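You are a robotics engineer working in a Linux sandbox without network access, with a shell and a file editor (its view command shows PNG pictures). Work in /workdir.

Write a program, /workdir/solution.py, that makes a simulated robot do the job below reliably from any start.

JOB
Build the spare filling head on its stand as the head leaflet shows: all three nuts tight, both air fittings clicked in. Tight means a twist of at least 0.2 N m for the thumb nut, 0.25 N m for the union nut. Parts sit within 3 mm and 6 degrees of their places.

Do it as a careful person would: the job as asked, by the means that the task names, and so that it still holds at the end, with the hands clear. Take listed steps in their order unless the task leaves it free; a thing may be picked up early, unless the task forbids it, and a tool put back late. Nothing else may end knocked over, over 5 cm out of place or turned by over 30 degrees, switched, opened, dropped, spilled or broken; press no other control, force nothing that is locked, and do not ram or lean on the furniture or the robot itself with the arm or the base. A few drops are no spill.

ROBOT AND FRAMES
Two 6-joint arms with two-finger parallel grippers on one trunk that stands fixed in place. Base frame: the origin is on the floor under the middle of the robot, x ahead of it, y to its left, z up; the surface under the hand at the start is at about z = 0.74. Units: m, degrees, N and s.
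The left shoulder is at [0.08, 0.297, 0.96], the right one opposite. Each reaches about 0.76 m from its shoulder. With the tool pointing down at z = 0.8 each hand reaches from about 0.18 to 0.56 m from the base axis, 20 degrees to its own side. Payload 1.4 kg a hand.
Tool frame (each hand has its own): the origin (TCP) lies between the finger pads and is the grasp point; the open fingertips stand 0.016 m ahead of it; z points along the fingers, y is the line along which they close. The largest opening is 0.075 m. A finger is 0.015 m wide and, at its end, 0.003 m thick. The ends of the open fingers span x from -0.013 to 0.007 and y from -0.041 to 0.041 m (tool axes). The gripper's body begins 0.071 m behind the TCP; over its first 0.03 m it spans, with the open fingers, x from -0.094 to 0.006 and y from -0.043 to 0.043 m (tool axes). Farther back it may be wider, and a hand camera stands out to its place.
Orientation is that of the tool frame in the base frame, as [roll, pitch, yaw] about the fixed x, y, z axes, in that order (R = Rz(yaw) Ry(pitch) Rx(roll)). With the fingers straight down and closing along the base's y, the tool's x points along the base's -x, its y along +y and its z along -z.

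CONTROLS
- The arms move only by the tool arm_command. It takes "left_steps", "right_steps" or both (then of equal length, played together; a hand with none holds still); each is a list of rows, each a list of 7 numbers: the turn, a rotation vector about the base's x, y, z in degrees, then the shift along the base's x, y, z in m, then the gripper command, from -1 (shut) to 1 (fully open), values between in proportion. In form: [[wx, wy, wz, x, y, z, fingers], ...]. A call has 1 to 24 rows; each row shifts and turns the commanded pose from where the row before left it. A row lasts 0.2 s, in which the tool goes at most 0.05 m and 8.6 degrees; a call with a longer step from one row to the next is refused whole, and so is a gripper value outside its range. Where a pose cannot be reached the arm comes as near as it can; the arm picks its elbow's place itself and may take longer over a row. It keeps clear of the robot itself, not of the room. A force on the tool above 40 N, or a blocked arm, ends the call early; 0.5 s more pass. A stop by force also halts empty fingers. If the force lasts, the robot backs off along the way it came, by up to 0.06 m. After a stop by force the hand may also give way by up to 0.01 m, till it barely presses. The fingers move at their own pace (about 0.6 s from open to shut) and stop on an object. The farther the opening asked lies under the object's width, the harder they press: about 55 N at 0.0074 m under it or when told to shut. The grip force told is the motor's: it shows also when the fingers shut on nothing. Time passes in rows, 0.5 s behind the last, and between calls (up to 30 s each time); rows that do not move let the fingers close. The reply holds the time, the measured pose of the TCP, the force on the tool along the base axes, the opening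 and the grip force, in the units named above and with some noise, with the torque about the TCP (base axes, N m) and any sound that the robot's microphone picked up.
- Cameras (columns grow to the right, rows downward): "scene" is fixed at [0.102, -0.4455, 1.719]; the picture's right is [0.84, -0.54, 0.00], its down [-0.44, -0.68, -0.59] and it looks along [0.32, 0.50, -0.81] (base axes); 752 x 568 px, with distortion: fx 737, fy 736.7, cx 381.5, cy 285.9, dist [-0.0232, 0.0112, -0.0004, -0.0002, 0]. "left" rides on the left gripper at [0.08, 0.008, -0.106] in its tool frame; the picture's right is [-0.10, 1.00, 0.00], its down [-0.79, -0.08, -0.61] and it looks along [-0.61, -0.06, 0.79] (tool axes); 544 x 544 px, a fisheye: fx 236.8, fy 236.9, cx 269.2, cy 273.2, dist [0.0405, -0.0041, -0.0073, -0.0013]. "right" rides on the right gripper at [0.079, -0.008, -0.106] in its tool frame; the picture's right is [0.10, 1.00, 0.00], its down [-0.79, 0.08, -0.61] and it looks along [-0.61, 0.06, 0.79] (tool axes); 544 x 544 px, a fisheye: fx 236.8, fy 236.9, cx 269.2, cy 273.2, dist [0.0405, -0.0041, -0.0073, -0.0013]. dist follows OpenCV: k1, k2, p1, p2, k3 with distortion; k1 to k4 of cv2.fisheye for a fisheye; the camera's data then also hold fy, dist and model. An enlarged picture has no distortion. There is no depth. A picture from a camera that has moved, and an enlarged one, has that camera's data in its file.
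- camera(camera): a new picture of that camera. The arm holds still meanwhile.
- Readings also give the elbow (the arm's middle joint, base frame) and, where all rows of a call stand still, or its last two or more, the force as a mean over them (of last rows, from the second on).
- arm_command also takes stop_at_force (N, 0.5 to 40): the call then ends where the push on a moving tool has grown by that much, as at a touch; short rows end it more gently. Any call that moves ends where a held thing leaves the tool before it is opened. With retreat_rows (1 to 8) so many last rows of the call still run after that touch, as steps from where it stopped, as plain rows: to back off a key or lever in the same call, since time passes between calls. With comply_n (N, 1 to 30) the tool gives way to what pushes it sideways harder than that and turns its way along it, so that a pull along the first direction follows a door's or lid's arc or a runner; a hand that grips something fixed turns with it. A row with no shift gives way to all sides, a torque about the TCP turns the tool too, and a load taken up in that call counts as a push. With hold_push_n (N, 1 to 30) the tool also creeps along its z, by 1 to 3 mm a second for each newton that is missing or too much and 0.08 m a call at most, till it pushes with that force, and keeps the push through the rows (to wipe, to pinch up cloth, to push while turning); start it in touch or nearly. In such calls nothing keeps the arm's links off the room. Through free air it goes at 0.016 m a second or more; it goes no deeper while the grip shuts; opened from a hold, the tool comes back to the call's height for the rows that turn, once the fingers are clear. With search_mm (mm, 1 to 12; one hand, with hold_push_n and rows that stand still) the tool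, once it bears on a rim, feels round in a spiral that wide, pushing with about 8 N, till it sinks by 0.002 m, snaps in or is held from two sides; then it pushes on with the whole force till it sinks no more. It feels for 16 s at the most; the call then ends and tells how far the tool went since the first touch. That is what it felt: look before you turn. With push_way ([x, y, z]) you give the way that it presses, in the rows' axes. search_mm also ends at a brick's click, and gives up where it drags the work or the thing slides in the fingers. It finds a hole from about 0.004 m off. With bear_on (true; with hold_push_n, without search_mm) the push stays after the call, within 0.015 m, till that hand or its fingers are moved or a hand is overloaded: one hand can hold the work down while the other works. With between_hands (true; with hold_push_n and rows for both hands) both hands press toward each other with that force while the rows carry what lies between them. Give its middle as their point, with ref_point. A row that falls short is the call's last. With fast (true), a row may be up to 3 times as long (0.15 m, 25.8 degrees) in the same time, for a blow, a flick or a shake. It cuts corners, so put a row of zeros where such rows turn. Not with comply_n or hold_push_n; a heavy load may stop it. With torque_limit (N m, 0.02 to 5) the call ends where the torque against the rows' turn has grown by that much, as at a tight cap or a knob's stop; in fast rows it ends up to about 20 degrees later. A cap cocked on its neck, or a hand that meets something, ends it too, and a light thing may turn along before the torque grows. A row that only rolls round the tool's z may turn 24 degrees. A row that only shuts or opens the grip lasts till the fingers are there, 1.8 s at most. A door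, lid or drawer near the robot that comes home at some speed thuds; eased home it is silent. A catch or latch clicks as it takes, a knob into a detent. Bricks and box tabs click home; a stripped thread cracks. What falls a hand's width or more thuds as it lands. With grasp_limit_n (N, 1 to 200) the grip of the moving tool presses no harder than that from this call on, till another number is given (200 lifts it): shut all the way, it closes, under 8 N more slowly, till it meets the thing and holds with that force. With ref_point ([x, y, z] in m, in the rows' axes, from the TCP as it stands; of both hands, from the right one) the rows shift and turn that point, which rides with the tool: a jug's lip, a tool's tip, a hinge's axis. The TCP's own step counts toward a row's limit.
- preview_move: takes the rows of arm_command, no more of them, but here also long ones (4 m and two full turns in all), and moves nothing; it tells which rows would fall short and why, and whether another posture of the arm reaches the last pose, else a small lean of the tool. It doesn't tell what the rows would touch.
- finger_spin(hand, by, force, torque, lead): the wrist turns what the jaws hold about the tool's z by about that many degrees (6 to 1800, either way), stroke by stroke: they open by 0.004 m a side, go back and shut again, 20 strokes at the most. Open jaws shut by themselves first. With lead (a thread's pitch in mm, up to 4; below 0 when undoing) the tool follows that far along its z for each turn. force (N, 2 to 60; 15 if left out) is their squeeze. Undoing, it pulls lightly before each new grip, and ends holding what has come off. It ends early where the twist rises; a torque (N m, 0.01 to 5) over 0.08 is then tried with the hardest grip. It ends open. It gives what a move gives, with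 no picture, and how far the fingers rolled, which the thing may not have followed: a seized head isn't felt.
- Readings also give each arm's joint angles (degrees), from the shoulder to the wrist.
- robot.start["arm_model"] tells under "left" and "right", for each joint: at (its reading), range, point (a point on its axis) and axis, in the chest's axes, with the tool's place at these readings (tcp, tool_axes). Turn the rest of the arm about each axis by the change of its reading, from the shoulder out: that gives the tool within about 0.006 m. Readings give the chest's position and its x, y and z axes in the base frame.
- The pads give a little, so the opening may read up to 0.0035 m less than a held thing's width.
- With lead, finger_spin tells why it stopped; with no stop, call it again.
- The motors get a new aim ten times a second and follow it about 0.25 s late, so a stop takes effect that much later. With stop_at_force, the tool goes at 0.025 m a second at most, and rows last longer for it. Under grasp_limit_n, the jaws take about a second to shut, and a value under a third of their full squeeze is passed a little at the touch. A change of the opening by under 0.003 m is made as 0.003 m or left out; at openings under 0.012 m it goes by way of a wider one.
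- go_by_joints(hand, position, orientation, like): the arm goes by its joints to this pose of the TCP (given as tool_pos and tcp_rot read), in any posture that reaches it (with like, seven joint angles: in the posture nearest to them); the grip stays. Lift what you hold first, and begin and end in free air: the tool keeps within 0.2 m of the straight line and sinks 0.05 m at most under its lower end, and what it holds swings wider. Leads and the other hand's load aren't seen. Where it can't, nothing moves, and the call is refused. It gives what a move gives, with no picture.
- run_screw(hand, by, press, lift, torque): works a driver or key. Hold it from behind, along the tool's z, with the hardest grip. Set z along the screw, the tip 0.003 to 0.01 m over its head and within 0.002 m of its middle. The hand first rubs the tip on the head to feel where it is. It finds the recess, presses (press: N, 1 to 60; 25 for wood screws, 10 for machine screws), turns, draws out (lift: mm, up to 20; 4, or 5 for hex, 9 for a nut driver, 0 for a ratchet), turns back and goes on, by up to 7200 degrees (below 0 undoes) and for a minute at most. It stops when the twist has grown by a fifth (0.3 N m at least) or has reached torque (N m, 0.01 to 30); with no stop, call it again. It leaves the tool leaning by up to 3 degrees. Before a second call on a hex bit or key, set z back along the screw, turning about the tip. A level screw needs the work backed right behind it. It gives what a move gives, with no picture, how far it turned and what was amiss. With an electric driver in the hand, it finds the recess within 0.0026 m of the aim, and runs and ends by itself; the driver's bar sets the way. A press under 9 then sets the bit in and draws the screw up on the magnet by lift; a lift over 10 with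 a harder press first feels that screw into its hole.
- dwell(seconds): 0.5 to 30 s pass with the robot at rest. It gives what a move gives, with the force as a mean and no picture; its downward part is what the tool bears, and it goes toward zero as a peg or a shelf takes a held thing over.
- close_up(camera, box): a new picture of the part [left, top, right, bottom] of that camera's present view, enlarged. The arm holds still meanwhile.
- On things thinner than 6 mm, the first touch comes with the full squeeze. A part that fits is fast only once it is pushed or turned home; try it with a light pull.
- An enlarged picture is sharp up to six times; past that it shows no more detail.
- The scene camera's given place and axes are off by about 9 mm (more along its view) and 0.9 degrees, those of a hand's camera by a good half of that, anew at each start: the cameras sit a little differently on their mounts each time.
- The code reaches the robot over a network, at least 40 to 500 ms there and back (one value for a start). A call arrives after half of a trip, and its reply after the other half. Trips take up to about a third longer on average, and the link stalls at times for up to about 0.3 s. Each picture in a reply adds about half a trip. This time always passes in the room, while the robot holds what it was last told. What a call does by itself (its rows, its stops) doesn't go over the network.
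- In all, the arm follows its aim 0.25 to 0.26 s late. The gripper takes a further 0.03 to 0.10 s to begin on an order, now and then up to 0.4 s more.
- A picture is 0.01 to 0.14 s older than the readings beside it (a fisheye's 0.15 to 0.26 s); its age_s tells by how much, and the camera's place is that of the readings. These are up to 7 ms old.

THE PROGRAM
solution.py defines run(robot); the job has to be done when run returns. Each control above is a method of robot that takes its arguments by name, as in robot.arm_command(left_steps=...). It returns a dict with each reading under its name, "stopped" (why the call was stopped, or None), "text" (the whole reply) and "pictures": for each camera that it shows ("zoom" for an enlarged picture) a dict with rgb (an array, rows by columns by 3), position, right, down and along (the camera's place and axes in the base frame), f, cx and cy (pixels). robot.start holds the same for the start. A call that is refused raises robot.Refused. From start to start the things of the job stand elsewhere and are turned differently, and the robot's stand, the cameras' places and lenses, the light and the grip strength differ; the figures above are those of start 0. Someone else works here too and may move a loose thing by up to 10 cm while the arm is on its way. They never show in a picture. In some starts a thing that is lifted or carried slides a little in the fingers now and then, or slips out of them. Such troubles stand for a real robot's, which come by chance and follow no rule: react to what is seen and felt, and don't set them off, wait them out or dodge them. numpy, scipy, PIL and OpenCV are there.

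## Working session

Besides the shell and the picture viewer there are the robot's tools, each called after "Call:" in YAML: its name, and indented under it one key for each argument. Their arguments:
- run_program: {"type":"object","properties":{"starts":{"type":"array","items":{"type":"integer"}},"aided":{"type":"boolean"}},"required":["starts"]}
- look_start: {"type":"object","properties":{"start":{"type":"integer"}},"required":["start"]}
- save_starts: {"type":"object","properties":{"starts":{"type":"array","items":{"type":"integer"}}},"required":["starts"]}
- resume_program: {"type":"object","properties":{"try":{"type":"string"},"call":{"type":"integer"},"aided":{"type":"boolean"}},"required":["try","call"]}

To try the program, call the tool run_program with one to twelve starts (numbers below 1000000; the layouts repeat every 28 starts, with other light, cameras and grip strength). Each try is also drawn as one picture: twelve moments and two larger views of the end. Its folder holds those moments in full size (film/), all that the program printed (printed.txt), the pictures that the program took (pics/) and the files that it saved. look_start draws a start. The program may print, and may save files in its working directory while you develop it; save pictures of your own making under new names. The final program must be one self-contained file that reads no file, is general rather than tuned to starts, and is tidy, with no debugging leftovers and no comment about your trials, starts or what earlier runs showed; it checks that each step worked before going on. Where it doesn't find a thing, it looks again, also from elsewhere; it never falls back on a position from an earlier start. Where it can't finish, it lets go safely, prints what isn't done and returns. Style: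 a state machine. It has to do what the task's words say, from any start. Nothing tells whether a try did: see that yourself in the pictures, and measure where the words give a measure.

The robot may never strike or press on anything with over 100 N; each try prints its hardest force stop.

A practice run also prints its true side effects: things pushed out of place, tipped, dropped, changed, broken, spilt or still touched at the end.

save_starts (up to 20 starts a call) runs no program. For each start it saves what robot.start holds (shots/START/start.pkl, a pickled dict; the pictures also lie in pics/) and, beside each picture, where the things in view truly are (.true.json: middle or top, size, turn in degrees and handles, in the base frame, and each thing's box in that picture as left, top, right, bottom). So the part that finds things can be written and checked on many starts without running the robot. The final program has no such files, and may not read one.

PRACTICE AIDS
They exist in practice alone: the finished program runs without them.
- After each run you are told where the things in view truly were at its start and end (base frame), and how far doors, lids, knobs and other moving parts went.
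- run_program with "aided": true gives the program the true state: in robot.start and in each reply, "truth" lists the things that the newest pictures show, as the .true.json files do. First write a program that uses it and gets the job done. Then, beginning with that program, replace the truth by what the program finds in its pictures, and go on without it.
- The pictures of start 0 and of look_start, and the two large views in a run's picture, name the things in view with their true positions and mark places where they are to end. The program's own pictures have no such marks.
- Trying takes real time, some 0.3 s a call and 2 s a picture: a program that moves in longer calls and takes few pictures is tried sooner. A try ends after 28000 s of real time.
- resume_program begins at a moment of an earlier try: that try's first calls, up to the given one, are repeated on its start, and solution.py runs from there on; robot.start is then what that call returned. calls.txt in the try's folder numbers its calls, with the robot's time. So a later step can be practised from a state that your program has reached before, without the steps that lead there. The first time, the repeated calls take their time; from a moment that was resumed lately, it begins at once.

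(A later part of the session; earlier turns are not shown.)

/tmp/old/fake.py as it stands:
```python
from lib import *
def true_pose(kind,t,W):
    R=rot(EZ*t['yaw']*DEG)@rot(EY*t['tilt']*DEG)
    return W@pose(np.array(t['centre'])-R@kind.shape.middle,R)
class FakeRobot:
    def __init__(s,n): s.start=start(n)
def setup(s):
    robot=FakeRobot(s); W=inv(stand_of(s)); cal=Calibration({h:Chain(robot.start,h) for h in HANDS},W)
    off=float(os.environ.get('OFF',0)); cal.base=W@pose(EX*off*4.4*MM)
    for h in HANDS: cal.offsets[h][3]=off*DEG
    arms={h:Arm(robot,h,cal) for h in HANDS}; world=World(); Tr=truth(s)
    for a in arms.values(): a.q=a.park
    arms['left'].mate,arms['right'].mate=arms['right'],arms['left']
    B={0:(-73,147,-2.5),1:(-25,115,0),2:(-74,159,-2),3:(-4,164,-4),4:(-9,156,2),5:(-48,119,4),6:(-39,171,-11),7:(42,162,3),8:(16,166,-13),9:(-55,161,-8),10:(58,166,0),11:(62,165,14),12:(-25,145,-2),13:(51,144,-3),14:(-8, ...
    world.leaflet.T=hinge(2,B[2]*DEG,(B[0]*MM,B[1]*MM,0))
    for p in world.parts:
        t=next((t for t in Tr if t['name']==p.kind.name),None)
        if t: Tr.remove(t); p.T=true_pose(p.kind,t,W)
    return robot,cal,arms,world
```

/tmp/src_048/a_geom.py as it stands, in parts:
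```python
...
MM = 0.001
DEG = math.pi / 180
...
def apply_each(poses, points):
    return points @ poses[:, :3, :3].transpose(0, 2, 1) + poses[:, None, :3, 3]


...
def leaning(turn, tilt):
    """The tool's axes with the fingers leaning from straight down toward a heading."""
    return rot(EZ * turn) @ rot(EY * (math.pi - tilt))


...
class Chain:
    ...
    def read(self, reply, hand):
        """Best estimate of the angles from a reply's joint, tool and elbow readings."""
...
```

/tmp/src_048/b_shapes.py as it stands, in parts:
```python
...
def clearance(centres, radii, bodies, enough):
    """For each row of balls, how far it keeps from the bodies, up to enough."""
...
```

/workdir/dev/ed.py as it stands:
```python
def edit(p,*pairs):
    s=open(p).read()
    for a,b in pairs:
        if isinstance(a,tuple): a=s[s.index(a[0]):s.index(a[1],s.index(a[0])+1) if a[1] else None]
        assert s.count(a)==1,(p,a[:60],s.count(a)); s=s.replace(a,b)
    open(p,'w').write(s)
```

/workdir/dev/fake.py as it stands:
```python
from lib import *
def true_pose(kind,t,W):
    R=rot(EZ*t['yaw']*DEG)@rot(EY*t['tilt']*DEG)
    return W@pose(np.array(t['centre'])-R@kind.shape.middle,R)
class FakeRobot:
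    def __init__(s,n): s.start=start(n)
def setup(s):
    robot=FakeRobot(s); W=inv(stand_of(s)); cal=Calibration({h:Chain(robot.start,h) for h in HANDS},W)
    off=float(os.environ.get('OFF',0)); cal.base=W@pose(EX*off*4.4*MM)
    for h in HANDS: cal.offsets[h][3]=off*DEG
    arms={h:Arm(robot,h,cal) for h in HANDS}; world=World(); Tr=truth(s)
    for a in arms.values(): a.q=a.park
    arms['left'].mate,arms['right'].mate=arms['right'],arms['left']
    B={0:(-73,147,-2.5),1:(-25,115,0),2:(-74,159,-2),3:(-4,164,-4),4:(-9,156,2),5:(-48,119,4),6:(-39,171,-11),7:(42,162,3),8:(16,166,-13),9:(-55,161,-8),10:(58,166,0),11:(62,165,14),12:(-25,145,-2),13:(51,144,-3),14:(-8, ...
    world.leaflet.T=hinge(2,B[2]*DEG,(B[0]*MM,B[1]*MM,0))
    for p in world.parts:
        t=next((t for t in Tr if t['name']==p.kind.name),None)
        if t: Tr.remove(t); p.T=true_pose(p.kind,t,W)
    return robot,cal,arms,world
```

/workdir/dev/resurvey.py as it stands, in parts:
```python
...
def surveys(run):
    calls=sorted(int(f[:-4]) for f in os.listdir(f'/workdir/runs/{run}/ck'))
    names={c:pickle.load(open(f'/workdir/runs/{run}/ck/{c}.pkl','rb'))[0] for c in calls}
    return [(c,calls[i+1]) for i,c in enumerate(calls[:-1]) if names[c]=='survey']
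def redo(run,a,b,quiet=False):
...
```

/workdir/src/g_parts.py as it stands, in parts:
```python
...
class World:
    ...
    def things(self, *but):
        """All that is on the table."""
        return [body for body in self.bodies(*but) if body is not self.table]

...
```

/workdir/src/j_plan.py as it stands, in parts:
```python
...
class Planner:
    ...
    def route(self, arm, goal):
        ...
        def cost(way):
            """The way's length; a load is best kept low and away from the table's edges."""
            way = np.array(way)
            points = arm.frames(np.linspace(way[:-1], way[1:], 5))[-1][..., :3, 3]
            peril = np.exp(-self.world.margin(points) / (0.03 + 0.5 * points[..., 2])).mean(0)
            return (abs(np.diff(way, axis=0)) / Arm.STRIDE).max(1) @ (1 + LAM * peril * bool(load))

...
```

```bash
cd /workdir; cat src/i_find.py
```

```text
# --------------------------------------------------------------------------
# Finding the loose parts, however they lie
# --------------------------------------------------------------------------

class Chart:
    """The views from one place, projected from there onto the table's plane."""
    STEP, CORNER, SIZE = 1.25 * MM, (-560 * MM, -320 * MM), (976, 592)

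    def __init__(self, views, bodies):
        self.eye = views[0].eye.astype(np.float32)
        points = self.points()
        self.cover, self.paint = np.zeros(points.shape[:2], np.float32), np.zeros(points.shape[:2], np.uint8)
        self.add([*bodies, *views[0].screens])
        tone, detail = None, np.zeros(points.shape[:2], np.float32)
        for view in views:
            pixels = view.pixels(points).astype(np.float32)
            down, right = np.gradient(pixels, axis=(0, 1))
            fine = np.sqrt(abs(right[..., 0] * down[..., 1] - right[..., 1] * down[..., 0]))
            fine *= view.lens.covers(pixels, 4)
            layer = sample(view.tone, cv2.resize(pixels, self.SIZE))
            tone, better = layer if tone is None else tone, fine > detail
            if better.any():
                layer += np.median((tone[::2, ::2] - layer[::2, ::2])[better][::7], 0)
                cv2.copyTo(layer, cv2.resize(better.astype(np.uint8), self.SIZE), tone)
            detail = np.maximum(detail, fine)
        self.weight = np.clip(cv2.erode(detail, np.ones((3, 3))) - 0.7, 0, 1)
        bare = (self.paint == BEIGE) & (self.weight > 0)
        self.codes = PALETTE.codes(tone - np.median(tone[::2, ::2][bare | ~bare.any()], 0))
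        self.edges = [cv2.GaussianBlur(edge_field(tone, shrink), (0, 0), 0.6) for shrink in (1, 2)]

    def points(self):
        """The table's points under every second pixel."""
        xs, ys = (low + (np.arange(0, size, 2) + 0.5) * self.STEP for low, size in zip(self.CORNER, self.SIZE))
        return np.stack([*np.meshgrid(xs, ys), np.zeros((len(ys), len(xs)))], -1)

    def add(self, bodies):
        """Notes what these bodies hide, and the paint that they show."""
        rays = unit(self.points() - self.eye)
        depth, paint, _ = (found.reshape(self.cover.shape) for found in cast(bodies, self.eye, rays.reshape(-1, 3)))
        height = self.eye[2] + depth * rays[..., 2]
        first = height > self.cover - 0.1 * MM
        self.cover[first], self.paint[first] = height[first], paint[first]

    def locate(self, x, y, z):
        """For some points: their pixels, their indices in the whole and the halved chart, and how well they show."""
        stretch = self.eye[2] / np.maximum(self.eye[2] - z, 0.02)
        pixels = [np.clip((eye - low + (along - eye) * stretch) / self.STEP, 0, size - 1)
                  for along, eye, low, size in zip((x, y), self.eye, self.CORNER, self.SIZE)]
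        columns, rows = ((along + 0.5).astype(np.int32) for along in pixels)
        cells = (rows >> 1) * self.cover.shape[1] + (columns >> 1)
        uncovered = self.cover.take(cells) < z + 3 * MM
        return pixels, rows * self.SIZE[0] + columns, cells, self.weight.take(cells) * uncovered

    def paints_agree(self, points, paints):
        _, spots, cells, weight = self.locate(*points)
        return PALETTE.evidence(self.codes.take(spots), paints, self.paint.take(cells)), weight

    def edges_agree(self, points, along, rough):
        pixels, _, _, weight = self.locate(*points)
        x, y = (along[k] * (points[2] - self.eye[2]) - (points[k] - self.eye[k]) * along[2] for k in (0, 1))
        field = cv2.remap(self.edges[rough], *[(p + 0.5) / (1 + rough) - 0.5 for p in pixels], cv2.INTER_LINEAR)
        return (field[..., 0] * (y * y - x * x) - field[..., 1] * 2 * x * y) / (x * x + y * y + 1e-12), weight


class Template:
    """Edge and paint samples of a kind of part, as seen from all round."""
    COUNT = 64

    def __init__(self, kind):
        self.kind, shape = kind, kind.shape
        share = (np.arange(120 if kind.folds else 18) + 0.5) / (120 if kind.folds else 18)
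        polar, turn = (np.arccos(1 - 2 * share), np.arange(120) * 2.39996) if kind.folds else (share * math.pi, 0)
        self.looks = np.stack([np.sin(polar) * np.cos(turn), np.sin(polar) * np.sin(turn), np.cos(polar)], 1)
        edges, spots, paints = [], [], []
        for look in self.looks:
            eye = shape.middle + 0.45 * look
            rows = shape.edges(eye, shape.radius / 12)
            rows = rows[in_sight(rows[:, :3], eye, [Body(shape, pose())])]
            length = np.linalg.norm(np.cross(rows[:, 3:], look), axis=1).cumsum()
            edges.append(rows[np.searchsorted(length, np.linspace(0, length[-1], self.COUNT, endpoint=False))].T)
            rays = unit(RANDOM.uniform(shape.low, shape.high, (12 * self.COUNT, 3)) - eye)
            depth, paint = shape.cast(eye, rays)
            met = np.resize(np.flatnonzero(np.isfinite(depth)), self.COUNT)
            spots.append((eye + rays[met] * depth[met, None]).T)
            paints.append(paint[met])
        self.edges, self.spots, self.paints = np.float32(edges), np.float32(spots), np.array(paints)
        telling = np.where(np.isin(self.paints, (STEEL, DARK)), 1, 3)
        self.paint = np.bincount(self.paints.ravel(), telling.ravel()).argmax()

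    def agreement(self, chart, poses, rough):
        """For each pose, the sums of how well edges and paints agree with a chart, and of their weights."""
        some = slice(None, None, 3 if rough else 1)
        look = np.einsum("pij,pi->pj", poses[:, :3, :3], chart.eye - poses[:, :3, 3]) - self.kind.shape.middle
        if not self.kind.folds:
            poses = poses @ hinge(2, np.arctan2(look[:, 1], look[:, 0]))
            look[:, 0] = np.hypot(look[:, 0], look[:, 1])
        nearest = (look @ self.looks.T).argmax(1)
        R, shift, rows = np.float32(poses[:, :3, :3]), np.float32(poses[:, :3, 3:]), self.edges[nearest, :, some]
        points, along, spots = (np.ascontiguousarray(array.swapaxes(0, 1)) for array in (
            R @ rows[:, :3] + shift, R @ rows[:, 3:], R @ self.spots[nearest, :, some] + shift))
        edge, edge_weight = chart.edges_agree(points, along, rough)
        paint, paint_weight = chart.paints_agree(spots, self.paints[nearest, some])
        return np.stack([edge * edge_weight, paint * paint_weight, edge_weight, paint_weight]).mean(2)

    def marks(self, charts, poses, rough=False):
        """For each pose: how well edges agree, how well paints agree, and in how many charts' worth it shows."""
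        sums, middles = np.zeros((4, len(poses))), apply_each(poses, self.kind.shape.middle[None])[:, 0]
        weights = np.array([chart.weight.take(chart.locate(*middles.T)[2]) for chart in charts])
        for chart, weight in zip(charts, weights):
            near = np.flatnonzero(weight > 0.2)
            for batch in np.array_split(near, 1 + len(near) // 1000) if len(near) else ():
                sums[:, batch] += self.agreement(chart, poses[batch], rough)
        return np.vstack([sums[:2] / (0.8 * sums[2:] + 0.17 * weights.sum(0) + 0.25), sums[2]])

    def scores(self, charts, poses, rough=False):
        return np.array([1, 0.4, 0]) @ self.marks(charts, poses, rough)


class Finder:
    """Searches charts for the parts whose places are unknown."""
    SURE, LIKELY, LEAST = 0.62, 0.5, 0.38

    def __init__(self, world):
        self.world, self.template = world, functools.cache(Template)
        self.charts, self.refuted, self.former = [], [], []

    def chart(self, views):
        self.charts.append(Chart(views, [self.world.surroundings, self.world.leaflet, *self.world.fixed()]))

    def levels(self, cells):
        """Heights of the known surfaces over some cells: under the carrier plate's level, and on it."""
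        eye = EZ * 100
        rays = unit(cells - eye)
        for floor, roof in ((-MM, 0.05), (0.095, 0.105)):
            bodies = [body for body in self.world.bodies() if body.shape in SHELVES and body.middle[2] < roof]
            height = eye[2] + cast(bodies, eye, rays.reshape(-1, 3))[0].reshape(rays.shape[:-1]) * rays[..., 2]
            yield np.where((floor < height) & (height < roof), height, -1)

    def places(self, step, paint, height, around):
        """Points on the known surfaces near which the charts show this paint at this height."""
        cells, places = self.world.grid(step), []
        for level in self.levels(cells):
            points, shown, seen = cells + EZ * level[..., None], 0, 0
            for chart in self.charts:
                evidence, weight = chart.paints_agree(np.moveaxis(points + EZ * height, -1, 0), paint)
                shown, seen = shown + weight * (evidence > 0.15), seen + weight
            near = ndimage.maximum_filter(shown > 0.45 * seen + 0.1, 1 + 2 * int(around / step))
            places.append(points[near & (level > -1)])
        return np.vstack(places)

    def seeds(self, kind, rest):
        """The most promising poses of a kind of part that rests in this way, from a coarse grid."""
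        step, upright, template = max(3 * MM, kind.shape.radius / 14), abs(rest[2, 2]) > 0.99, self.template(kind)
        size, poses, scores = np.ptp(apply(rest, kind.points), axis=0), [], []
        places = self.places(step, template.paint, 0.8 * size[2], size[:2].min() / (2 if upright else 4))
        period = 360 / (kind.folds or 360) if upright else 360
        for turn in np.arange(0, period, 15 if kind.shape.radius < 0.1 else 10):
            tried = np.tile(hinge(2, turn * DEG) @ rest, (len(places), 1, 1))
            tried[:, :3, 3] += places
            score = template.scores(self.charts, tried, True)
            best = np.argsort(-score)[:60]
            poses, scores = poses + list(tried[best]), scores + list(score[best])
        poses, scores, chosen = np.reshape(poses, (-1, 4, 4)), np.array(scores), []
        while len(chosen) < 16 and np.isfinite(scores).any():
            chosen.append(scores.argmax())
            scores[kind.apart(poses, poses[chosen[-1]]) < 2.5 * step] = -np.inf
        return poses[chosen]

    def climb(self, kind, poses, size, free):
        """Improves poses by random steps of about this size: along the table, or in all ways if free."""
        template, count = self.template(kind), 16
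        scale = np.array([1, 1, 0.6 * free, *np.array([free, free, 1]) * 1.3 / kind.shape.radius])
        for share in np.geomspace(size, 0.4 * MM, 14 if free else 9):
            steps = RANDOM.normal(size=(len(poses) * count, 6)) * scale * share
            steps[::count] = 0
            tried = np.repeat(poses, count, 0)
            middles = apply_each(tried, kind.shape.middle[None])[:, 0] + steps[:, :3]
            tried[:, :3, :3] = Rotation.from_rotvec(steps[:, 3:]).as_matrix() @ tried[:, :3, :3]
            tried[:, :3, 3] = middles - tried[:, :3, :3] @ kind.shape.middle
            if free:
                tried[:, 2, 3] = np.maximum(tried[:, 2, 3], -(tried[:, 2, :3] @ kind.points.T).min(1))
            scores = template.scores(self.charts, tried).reshape(-1, count)
            poses = tried[np.arange(len(poses)) * count + scores.argmax(1)]
        order = np.argsort(-scores.max(1))
        return poses[order], scores.max(1)[order]

    def best(self, kind, seeds):
        """The pose near these seeds that agrees best with the charts and is not within anything, and its score."""
        if not len(seeds):
            return None, 0
        poses, scores = self.climb(kind, seeds, max(2.5 * MM, kind.shape.radius / 14), False)
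        leaning, gains = self.climb(kind, poses[:8], 2.5 * MM, True)
        odd = abs(np.arccos(leaning[:, 2, 2:3]) - [math.acos(rest[2, 2]) for rest in kind.rests]).min(1) > 12 * DEG
        alone = clearance(apply_each(leaning, kind.points), np.zeros(len(kind.points)), self.world.things(), 0.1) > 5 * MM
        poses, scores = np.concatenate([poses, leaning]), np.concatenate([scores, gains - 0.06 - (odd & alone)])

        def near(hints):
            return sum(kind.apart(poses, T) < 8 * MM for hinted, T in hints if hinted is kind)

        scores[poses[:, 2, 2] < -0.9] *= 0.9
        scores += np.clip(0.45 - scores, 0, 0.2) * near(self.former) - 0.08 * near(self.refuted)
        scores -= near([(twin.kind, twin.T) for twin in self.world.parts if twin.T is not None])
        for index in np.argsort(-scores):
            points = apply(poses[index], kind.points)
            if clearance(points[None], np.zeros(len(points)), self.world.bodies(), MM)[0] > -3 * MM:
                return poses[index], scores[index]
        return None, 0

    def accept(self, part, T):
        part.T = T
        for chart in self.charts:
            chart.add([part])

    def search(self):
        """Places the missing parts, the plain cases and the large parts first."""
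        parts = sorted(self.world.parts, key=lambda part: -part.shape.radius)
        for thorough, part in itertools.product((False, True), parts):
            kind, upset = part.kind, any(twin.handled for twin in parts if twin.kind is part.kind)
            if part.T is None and (thorough or not (upset or kind.click or self.template(kind).paint == STEEL)):
                seeds = [*self.seeds(kind, kind.rests[0]), *[T for hinted, T in self.former if hinted is kind]]
                T, score = self.best(kind, np.array(seeds))
                if thorough and (upset or score < self.LIKELY):
                    seeds += [T for rest in kind.rests[1:] for T in self.seeds(kind, rest)]
                    T, score = self.best(kind, np.array(seeds))
                if score > (self.LEAST - 0.06 * min(part.missed, 2) if thorough else self.SURE):
                    self.accept(part, T)

    def gone(self, views):
        """The loose parts whose places these views show well, and empty."""
        self.charts, gone = [], []
        for view in views:
            self.chart([view])
        charts = self.charts
        for part in self.world.loose():
            points, others = apply(part.T, part.kind.points), [p for p in self.world.loose() if p is not part]
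            self.charts = [chart for chart in charts if chart.locate(*points.T)[3].mean() > 0.45
                           and in_sight(points, chart.eye, others).mean() > 0.8]
            if self.charts and self.climb(part.kind, part.T[None], 2 * MM, False)[1][0] < 0.1:
                gone.append(part)
        self.charts = []
        return gone
```

```bash
cd /workdir; python - <<'E'
exec(open('/workdir/dev/ed.py').read())
edit('src/i_find.py',("""        odd = abs(np.arccos(leaning[:, 2, 2:3]) - [math.acos(rest[2, 2]) for rest in kind.rests]).min(1) > 12 * DEG
        alone = clearance(apply_each(leaning, kind.points), np.zeros(len(kind.points)), self.world.things(), 0.1) > 5 * MM
        poses, scores = np.concatenate([poses, leaning]), np.concatenate([scores, gains - 0.06 - (odd & alone)])
""","""        tilts = np.arccos(np.clip(leaning[:, 2, 2:3], -1, 1)) - [math.acos(rest[2, 2]) for rest in kind.rests]
        free = clearance(apply_each(leaning, kind.points), np.zeros(len(kind.points)), self.world.things(), 0.1)
        unsupported = (abs(tilts).min(1) > 12 * DEG) & (free > 5 * MM)
        poses, scores = np.concatenate([poses, leaning]), np.concatenate([scores, gains - 0.06 - unsupported])
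"""))
edit('src/j_plan.py',("(1 + LAM * peril * bool(load))","(1 + 30 * peril * bool(load))"))
E
dev/mk.sh dev/exp2.py; awk 'length>120 {print FILENAME": "FNR}' src/*.py; cat dev/resurvey.py; cat dev/sim_plan.py | head -60; cat dev/layouts.txt; cat dev/par.sh; cat dev/exp2.py
```

```text
exec(open('/workdir/dev/ck.py').read())
def surveys(run):
    calls=sorted(int(f[:-4]) for f in os.listdir(f'/workdir/runs/{run}/ck'))
    names={c:pickle.load(open(f'/workdir/runs/{run}/ck/{c}.pkl','rb'))[0] for c in calls}
    return [(c,calls[i+1]) for i,c in enumerate(calls[:-1]) if names[c]=='survey']
def redo(run,a,b,quiet=False):
    job=restore(run,a); F=job.finder
    F.former=[(p.kind,p.T) for p in job.world.loose()]; old=[p.T for p in job.world.parts]
    for it in items(run):
        if it[0]=='chart' and a<it[3]<=b: F.chart(unpack_all(it))
        if it[0]=='chart' and it[3]>b: break
    for p in job.world.loose(): p.T=None
    out=[]; acc=Finder.accept
    def accept(self,part,T):
        m=self.template(part.kind).marks(self.charts,T[None])[:,0]; acc(self,part,T)
        was=min([part.kind.apart(T[None],U)[0] for k,U in F.former if k is part.kind],default=9)
        out.append('%s %d(%.1f) %s%s'%(part.kind.name.split()[-1],100*(m[0]+.4*m[1]),m[2],(part.middle/MM).round().astype(int).tolist(),' MOVED %.0f'%(was/MM) if was>8*MM else ''))
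    Finder.accept=accept
    try: F.search()
    finally: Finder.accept=acc
    if not quiet: print(run,a,len(F.charts),' | '.join(out),'MISSING',[p.kind.name for p in job.world.parts if p.T is None],flush=True)
    return job
if __name__=='__main__':
    for run in sys.argv[1:]:
        for a,b in surveys(run)[1:4]: redo(run,a,b)
from fake import *
def from_run(run):
    exec(open('/workdir/dev/ck.py').read().split('\n',1)[1],globals())
    calls=sorted(int(f[:-4]) for f in os.listdir(f'/workdir/runs/{run}/ck'))
    for c in calls:
        if pickle.load(open(f'/workdir/runs/{run}/ck/{c}.pkl','rb'))[0]=='reach': break
    job=restore(run,c)
    for a in job.arms.values(): a.q=a.park
    return job.arms,job.calibration,job.world
def play(arms,cal,world):
    P=Planner(arms,cal,world); out=[]
    def do(m):
        a=m.arm; p=m.part; a.opening=a.grip=m.opening; T=p.T@m.grip
        h=P.headroom(a,T,m.opening,world.bodies(p)); q=a.solve(shifted(T,EZ*h)); r1=P.route(a,q); a.q=a.solve(T); a.carry(p); a.q=q; a.opening=a.grip=m.width
        if abs(m.grip[2,1])>0.8: a.q=a.solve(T); P.aside(m); a.q=q
        q=a.solve(shifted(m.place,EZ*(P.entry(p)-p.kind.drop if m.final else HOVER))); r2=P.route(a,q); a.q=q; a.carry(None); p.T=m.goal; p.seated=p.done=m.final; p.handled+=1
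        r3=P.route(a,a.park); a.q=a.park
        out.append('%s%s:%s%.0f/%.0f(%.1f)%s'%('' if m.final else '~',p.kind.name.split()[-1],a.hand[0],np.degrees(np.arccos(-T[2,2].clip(-1,1))),np.degrees(np.arccos(-m.place[2,2].clip(-1,1))),m.cost,''.join('!%d'%i for i,r in enumerate((r1,r2,r3)) if r is None)+('H%.0f'%(h/MM))*int(h>HOVER+MM)+'T'*int(m.tight)))
    for p in world.parts:
        if p.done: continue
        for k in range(12 if p.T is not None else 0):
            m=None
            for o in world.loose() if p.kind is not BUFFERS else ():
                if m is None and o is not p and not o.handled and P.in_the_way(o):
                    m=P.dare(P.stage,o)
                    if m is None and 'CANT'+o.kind.name.split()[-1] not in out: out.append('CANT'+o.kind.name.split()[-1])
            m=m or P.dare(P.advance,p)
            if m is None: break
            do(m)
            if m.final: break
        if not p.seated: out.append('FAIL'+p.kind.name.split()[-1]+'' if p.T is None else 'FAIL%s%s'%(p.kind.name.split()[-1],str((p.middle/MM).round()).replace(' ','_'))); p.T=p.drawn; p.seated=p.done=True
    return out
def brief(out):
    import re
    return ' '.join(x for x in out if re.search('[HT!~]|FAIL',x) or float(re.search(r'\((.*)\)',x)[1])>5)
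if __name__=='__main__':
    for s in sys.argv[1:]:
        t0=time.time(); out=play(*from_run(s)); print(s,brief(out),'%.0fs'%(time.time()-t0),flush=True)
032_start28 038_start29 029_start2 038_start31 029_start4 038_start33 032_start34 029_start7 038_start36 032_start37 032_start38 029_start11 038_start40 032_start41 032_start42 029_start15 038_start44 032_start45 038_start46 038_start47 044_start20 044_start21 044_start22 044_start23 044_start24 044_start25 044_start26 044_start27
#!/bin/bash
# usage: par.sh script args...  (splits args over two processes)
export OMP_NUM_THREADS=1 OPENBLAS_NUM_THREADS=1
s=$1; shift; a=(); b=(); i=0; for x in "$@"; do if ((i++%2)); then b+=($x); else a+=($x); fi; done
python $s ${a[@]} > /tmp/pa.txt 2>&1 & python $s ${b[@]} > /tmp/pb.txt 2>&1; wait; cat /tmp/pa.txt /tmp/pb.txt
@spy(Job, 'check')
def _(orig, self):
    p = self.part
    try: return orig(self)
    finally:
        m = _LAST.get('seen')
        if m is not None and p.T is not None:
            d, w = gap(p.kind.nearest(p.seat, p.T), p.T)
            print('  checked', _save(self, m.views, p, 'check'), p.kind.name, _sup(m), 'off', d / MM, w / DEG, _true(self, p))
        elif m is not None: print('  checked', _save(self, m.views, p, 'check'), p.kind.name, _sup(m), 'NOT SEEN')
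```

```bash
cd /workdir; cat src/g_parts.py; cat dev/over.sh; cat dev/ck.py
```

```text
# --------------------------------------------------------------------------
# The job: what goes where, in the leaflet's order
# --------------------------------------------------------------------------

class Kind:
    """A kind of part. Lengths are given in mm, angles in degrees, weight and squeeze in N.

    seat:    the height of its foot once it is fitted
    pinches: where the fingertips go: a point, the turn of the hand, the width and a cost
    gates:   heights over the seat at which it enters a close fit
    rests:   the tilts at which it can lie; rolls: its turns about its axis then, if they look different
    folds:   how many turns about its axis look alike (0: all)
    drop:    how far over the seat the fingers have to let go
    nose:    the height on the part that has to meet the first gate
    thread:  a nut's length of thread and its pitch; torque: what counts as tight
    click:   whether it snaps in
    hoop:    for a ring that is carried by its wall, the same ring taken by its outside
    coil:    a spring's wire
    trials:  turns about its axis that a match has to try, since it would not find them by itself
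    """
    TILTS = np.array([*range(-130, 141, 10), 35, 45, 55, 160]) * DEG

    def __init__(self, name, shape, weight, seat, pinches, gates, rests, folds=0, squeeze=FULL_SQUEEZE, drop=0,
                 nose=0, thread=(0, 0), torque=0, click=False, hoop=None, coil=None, rolls=(0, 90), trials=(0,)):
        self.name, self.shape, self.weight, self.folds, self.squeeze = name, shape, weight, folds, squeeze
        self.seat, self.gates, self.drop, self.click = seat * MM, np.array(gates) * MM, drop * MM, click
        (self.thread, self.pitch), self.torque, self.hoop = np.array(thread) * MM, torque, hoop
        self.nose, self.coil, self.trials = nose * MM, coil, hinge(2, np.array(trials) * DEG)
        self.turn = min(1.5 * DEG, 0.6 * MM / shape.radius * (1 if folds else 2))
        self.pinches = [(np.array(point) * MM, turn * DEG, width * MM, cost) for point, turn, width, cost in pinches]
        self.turns = hinge(2, np.linspace(0, 2 * math.pi, folds or 24, endpoint=False))
        self.points = shape.creases(max(4 * MM, shape.radius / 6))[:, :3]
        self.rests = [self.resting(rot(EY * tilt * DEG) @ rot(EZ * roll * DEG)) for tilt in rests
                      for roll in (rolls if folds and tilt % 180 else (0,))]

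    def resting(self, rotation):
        """The pose with this rotation on the table, its middle over the origin."""
        middle = rotation @ self.shape.middle
        return pose((-middle[0], -middle[1], -(self.points @ rotation[2]).min()), rotation)

    def grips(self):
        """Poses of the tool in the part's axes, with the width held and a cost."""
        found = []
        for (point, turn, width, cost), tilt in itertools.product(self.pinches, self.TILTS):
            rise = (6 * abs(math.sin(tilt)) + 4.5 * max(math.cos(tilt), 0)) * MM
            T = pose(point + EZ * rise, leaning(turn, tilt)) @ pose(-PAD + EZ * 2 * MM * (width > 35 * MM and tilt > 1))
            fingers = both_fingers(width + 6 * MM)
            if self.hoop or self.shape.distance(apply(T, np.vstack([fingers, HAND_BALLS])[:, :3])).min() > 1.5 * MM:
                found.append((T, width, cost))
        return [np.array(column) for column in zip(*found)]

    def apart(self, poses, T):
        """How far the part's ends lie from where they are at pose T, for each of some poses."""
        ends = self.shape.corners[[0, -1]] * (1 if self.folds else EZ)
        return np.linalg.norm(apply_each(poses, ends) - apply(T, ends), axis=2).max(1)

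    def nearest(self, goal, T):
        """Of the poses that look like the goal, the one nearest to T."""
        if not self.folds:
            return pose(goal[:3, 3], rot(swing(T[:3, 2], goal[:3, 2])) @ T[:3, :3])
        return max(goal @ self.turns, key=lambda option: option[:3, 0] @ T[:3, 0])


def around(height, width, turns=(0,), at=(0, 0), cost=0):
    return [((*at, height), turn, width, cost) for turn in turns]


def fitting_pinches(width):
    return around(16, width) + around(10, width + 1.4, cost=2) + around(23.5, width, cost=2)


DISH_PINCHES = [pinch for aside in (0, -1, 1)
                for turns, at in (((90, 270), (39.1, 13 * aside)), ((0, 180), (26 * aside, 26.1)))
                for pinch in around(8 + 3 * abs(aside), 1.8, turns, at, 3 * abs(aside))] + around(6, 54, cost=5)
PLATE_PINCHES = around(1, 31, (90, 270), (-4, 0)) + around(1, 60, (0, 180), (-4, 0))
BODY_PINCHES = around(66, 49, range(0, 180, 15)) + around(30, 49, range(0, 180, 15), cost=2)
GRIPPER_PINCHES = [pinch for height, cost in ((67, 0), (42, 2)) for width, turn in ((31.8, 90), (27.8, 0))
                   for pinch in around(height, width, [turn], cost=cost)]
BUFFERS = Kind("buffer", BUFFER, 0.05, 78, around(2.5, 22), [36], [0, 90], squeeze=11)
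THUMB_NUTS = Kind("thumb nut", THUMB_NUT, 0.55, 100, around(8.5, 26), [14], [0, 54, 90, 180],
                  thread=(7, 1.25), torque=0.2)
HOOP = Kind("valve gasket", GASKET, 0.03, 124, around(-3, 48.8), [12], [0], drop=4.5)

# Each step: the kind of part, its place along the stand, and the part that guides it.
STEPS = [
    (BUFFERS, -POST_X, None),
    (BUFFERS, POST_X, None),
    (Kind("drip dish", DISH, 0.2, 8, DISH_PINCHES, [5], [0, 90, 180], folds=2), VALVE_X, None),
    (Kind("carrier plate", PLATE, 3.2, 90, PLATE_PINCHES, [24], [0], folds=1), 0, None),
    (THUMB_NUTS, -POST_X, None),
    (THUMB_NUTS, POST_X, None),
    (Kind("valve body", VALVE_BODY, 3.5, 45.3, BODY_PINCHES, [54.5, 6.7], [0, 90, 180],
          folds=2, rolls=(60, 90, 120), trials=(0, -9, 9)), VALVE_X, PLATE),
    (Kind("nozzle liner", LINER, 1.1, 33, around(92, 41) + around(55, 41, cost=2), [74.5], [0, 58, 70, 82, 90, 180],
          drop=2, nose=16), VALVE_X, VALVE_BODY),
    (Kind("valve stem", STEM, 1.0, 54.5, around(86, 10) + around(14, 17.4, cost=2), [25], [0, 83],
          nose=30), VALVE_X, LINER),
    (Kind("valve gasket", GASKET, 0.03, 124, around(1.3, 3.4, (0, 180), (0, 22.7)), [12], [0],
          drop=10.7, hoop=HOOP), VALVE_X, LINER),
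    (Kind("valve spring", SPRING, 0.05, 114.1, around(19, 25) + around(22, 25, cost=1.5), [22], [0, 90],
          drop=4, coil=SPRING_WIRE, trials=range(0, 360, 45)), VALVE_X, LINER),
    (Kind("air cylinder", CYLINDER, 1.5, 129, around(33, 40), [7], [0, 97, 180]), VALVE_X, LINER),
    (Kind("union nut", UNION_NUT, 2.0, 113.6, around(18, 58.5), [33.4], [0, 90, 180],
          nose=30, thread=(4.5, 1.5), torque=0.25), VALVE_X, CYLINDER),
    (Kind("photo eye", PHOTO_EYE, 0.2, 80, around(30, 14.7), [20], [0, 93]), EYE_X, PLATE),
    (Kind("cap gripper", CAP_GRIPPER, 1.4, 41.7, GRIPPER_PINCHES, [58.3, 36.3], [0, 85, 180],
          folds=2), WINDOW_X, PLATE),
    (Kind("black air fitting", BLACK_FITTING, 0.05, 112.8, fitting_pinches(12.6), [9], [91, 0, 180],
          click=True), WINDOW_X, CAP_GRIPPER),
    (Kind("blue air fitting", BLUE_FITTING, 0.05, 168.3, fitting_pinches(14.6), [9], [91, 0, 180],
          click=True), VALVE_X, CYLINDER),
]


class Part(Body):
    """A part of the job, to be fitted into its host. Its pose T is None while its place is unknown."""

    def __init__(self, kind, x, host):
        super().__init__(kind.shape, None)
        self.kind, self.host, self.drawn = kind, host, pose((x * MM, 0, kind.seat))
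        self.seated, self.firm, self.done = False, not (kind.thread or kind.click), False
        self.handled = self.missed = 0

    @property
    def seat(self):
        """Its place as drawn, shifted by the play that its host has taken up."""
        if self.host is None or not self.host.seated:
            return self.drawn
        mouth = np.append(self.drawn[:2, 3], self.host.kind.seat + self.host.shape.high[2])
        play = apply(self.host.T @ inv(self.host.kind.nearest(self.host.drawn, self.host.T)), mouth) - mouth
        return shifted(self.drawn, np.clip(play, -1.5 * MM, 1.5 * MM) * [1, 1, 0])

    @property
    def entered(self):
        """Tells if it is in its seat, or on its way into it."""
        shift, turn = gap(self.kind.nearest(self.seat, self.T), self.T)
        inside = norm(shift[:2]) < 7 * MM and -8 * MM < shift[2] < self.kind.gates[0] + 3 * MM
        return self.cocked or (inside and norm(turn) < 20 * DEG)

    @property
    def height(self):
        """How far it is over its seat."""
        return self.T[2, 3] - self.seat[2, 3]

    @property
    def over_seat(self):
        return norm(gap(self.seat, self.T)[0][:2]) < 17 * MM and self.height > -15 * MM

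    @property
    def cocked(self):
        """Tells if it is a ring that hangs askew on its host."""
        return self.kind.hoop and self.over_seat and self.height < 15 * MM

    @property
    def snags(self):
        """Poses in which it may hang on the way into its seat."""
        if self.kind.hoop:
            return [pose(self.seat[:3, 3] + (EZ * 7 + 1.5 * downhill) * MM, rot(np.cross(EZ, downhill) * 18 * DEG))
                    for downhill in map(heading, np.arange(0, 360, 45) * DEG)]
        return [shifted(self.seat, EZ * gate) for gate in self.kind.gates]

    def sight(self, views, bodies, spread):
        """The best match of the part near its supposed pose."""
        coil, others = self.kind.coil, [body for body in bodies if body is not self]
        guesses = [Body(coil or self.shape, T) for T in self.T @ self.kind.trials]
        if coil:
            spread = np.vstack([spread, twists(turns=[self.T[:3, 2] * 12 * DEG])])
        fits = [Sighting(views, guess, others).fit(spread, 2 if coil else 5) for guess in guesses]
        return max(fits, key=lambda seen: seen.credit + 0.02 * (seen is fits[0]))

    def adopt(self, seen):
        """Takes the pose of a sighting if that is sure, and tells if it is."""
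        sure = seen.credit > (0.46 if self.kind.click else 0.39)
        if sure:
            self.T = self.kind.nearest(seen.T, self.T)
        return sure

    def floor(self, T):
        return apply(T, self.kind.points)[:, 2].min()


class World:
    """All that is known to be on and around the bench."""
    AREA = np.array([[-428, -270], [550, 320]]) * MM

    def __init__(self):
        self.table, self.stand = Body(TABLE, pose()), Body(STAND, pose())
        self.posts = [Body(POST, pose(EX * x * MM)) for x in (-POST_X, POST_X)]
        self.holder, self.rest = Body(HOLDER, pose((-0.26, -0.05, 0))), Body(REST, pose((0.29, -0.16, 0)))
        self.bench = [self.stand, *self.posts, self.holder, self.rest, self.table]
        self.surroundings, self.leaflet = Body(SURROUNDINGS, pose()), Body(LEAFLET, pose(EY * 0.1))
        self.parts = []
        for kind, x, host in STEPS:
            self.parts.append(Part(kind, x, next((part for part in self.parts if part.shape is host), None)))

    def due(self):
        """The part whose turn it is, or None."""
        return next((part for part in self.parts if not part.done), None)

    def fixed(self, but=None):
        return self.bench + [part for part in self.parts if part.seated and part is not but]

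    def loose(self):
        return [part for part in self.parts if part.T is not None and not part.seated]

    def bodies(self, *but):
        return [*self.bench, self.leaflet] + [part for part in self.parts if part.T is not None and part not in but]

    def things(self, *but):
        """All that is on the table."""
        return [body for body in self.bodies(*but) if body is not self.table]

    def before(self, part):
        """The bench as it will be when it is this part's turn, without the loose parts."""
        return [*self.bench, self.leaflet] + [Body(p.shape, p.drawn) for p in self.parts[:self.parts.index(part)]]

    def margin(self, points):
        """How far some points are from the table's front and left edges."""
        return (points[..., :2] - self.AREA[0]).min(-1)

    def grid(self, step):
        xs, ys = (np.arange(low + step / 2, high, step) for low, high in self.AREA.T)
        return np.stack([*np.meshgrid(xs, ys), np.zeros((len(ys), len(xs)))], -1)
#!/bin/bash
# usage: over.sh NNN
for d in /workdir/runs/$1_start*; do echo "== $(basename $d)"; awk '/^[A-Z_]+ call /{c=$3} /^[A-Z_]+:|!!|Trace|Error/{sub(/; the commanded pose.*/,""); print c, $0}' $d/dev.txt | cut -c1-${W:-130}; done
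exec(open('/workdir/dev/lib.py').read())
def items(r):
    with open(f'/workdir/runs/{r}/log.pkl','rb') as f:
        while True:
            try: yield pickle.load(f)
            except Exception: return
class _R: pass
def restore(run, call):
    name, d, tr = pickle.load(open(f'/workdir/runs/{run}/ck/{call}.pkl', 'rb')); robot=_R()
    robot.start = pickle.load(open(f'/workdir/runs/{run}/start.pkl', 'rb')); job = Job(robot); P = job.world.parts
    vars(job).update(d['job']); vars(job.calibration).update(d['cal']); job.eyes.mounts, job.eyes.scene = d['eyes']; job.world.leaflet.T = d['leaflet']
    for p, v in zip(P, d['parts']): vars(p).update(v)
    for h, (v, i) in d['arms'].items(): vars(job.arms[h]).update(v); job.arms[h].part = None if i is None else P[i]
    if d['move']: job.move = Move(**{**d['move'], 'part': P[d['move']['part']], 'arm': job.arms[d['move']['arm']]})
    job.truth=tr
    return job
```

```bash
cd /workdir; cat > /tmp/t6.py <<'E'
exec(open('/workdir/dev/resurvey.py').read().split("if __name__")[0])
run='048_start76'
a,b=surveys(run)[0]
redo(run,a,b)
E
(export OMP_NUM_THREADS=1 OPENBLAS_NUM_THREADS=1; timeout 500 python /tmp/t6.py > /tmp/t6.txt 2>&1 & cd dev; timeout 500 python sim_plan.py 044_start26 032_start28 044_start20 > /tmp/t7.txt 2>&1; wait); cat /tmp/t6.txt /tmp/t7.txt
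```

```text
048_start76 45 9 plate 86(5.7) [108, -219, 8] MOVED 9000 | liner 82(4.4) [-61, -13, 59] MOVED 9000 | dish 103(5.9) [284, -78, 9] MOVED 9000 | gripper 67(5.3) [-176, -19, 40] MOVED 9000 | cylinder 72(5.4) [351, 29, 24] MOVED 9000 | gasket 96(5.7) [290, -160, 10] MOVED 9000 | nut 99(7.0) [-58, -110, 10] MOVED 9000 | nut 84(4.7) [-90, 59, 11] MOVED 9000 | buffer 94(6.9) [-105, -83, 6] MOVED 9000 | buffer 89(4.5) [-387, -68, 6] MOVED 9000 | body 50(4.4) [394, -162, 39] MOVED 9000 | stem 56(4.6) [-398, -14, 14] MOVED 9000 | nut 58(8.9) [101, -91, 17] MOVED 9000 | eye 79(5.5) [-163, -99, 8] MOVED 9000 | spring 59(5.8) [250, 62, 13] MOVED 9000 | fitting 67(4.0) [-356, -117, 8] MOVED 9000 | fitting 48(3.0) [-319, 106, 7] MOVED 9000 MISSING []
044_start26 ~nut:l30/30(0.2) ~body:r50/50(2.6) ~fitting:r51/40(5.0)T ~fitting:l1/1(9.1) 57s
032_start28 ~fitting:l9/9(3.1) ~fitting:l49/49(6.3) 50s
044_start20 ~nut:l20/20(0.7) ~liner:r35/35(0.5) ~plate:r20/20(2.5) ~stem:l47/47(3.6) eye:l3/90(5.4) ~fitting:l29/29(4.3) ~fitting:l9/9(3.0) 61s
```

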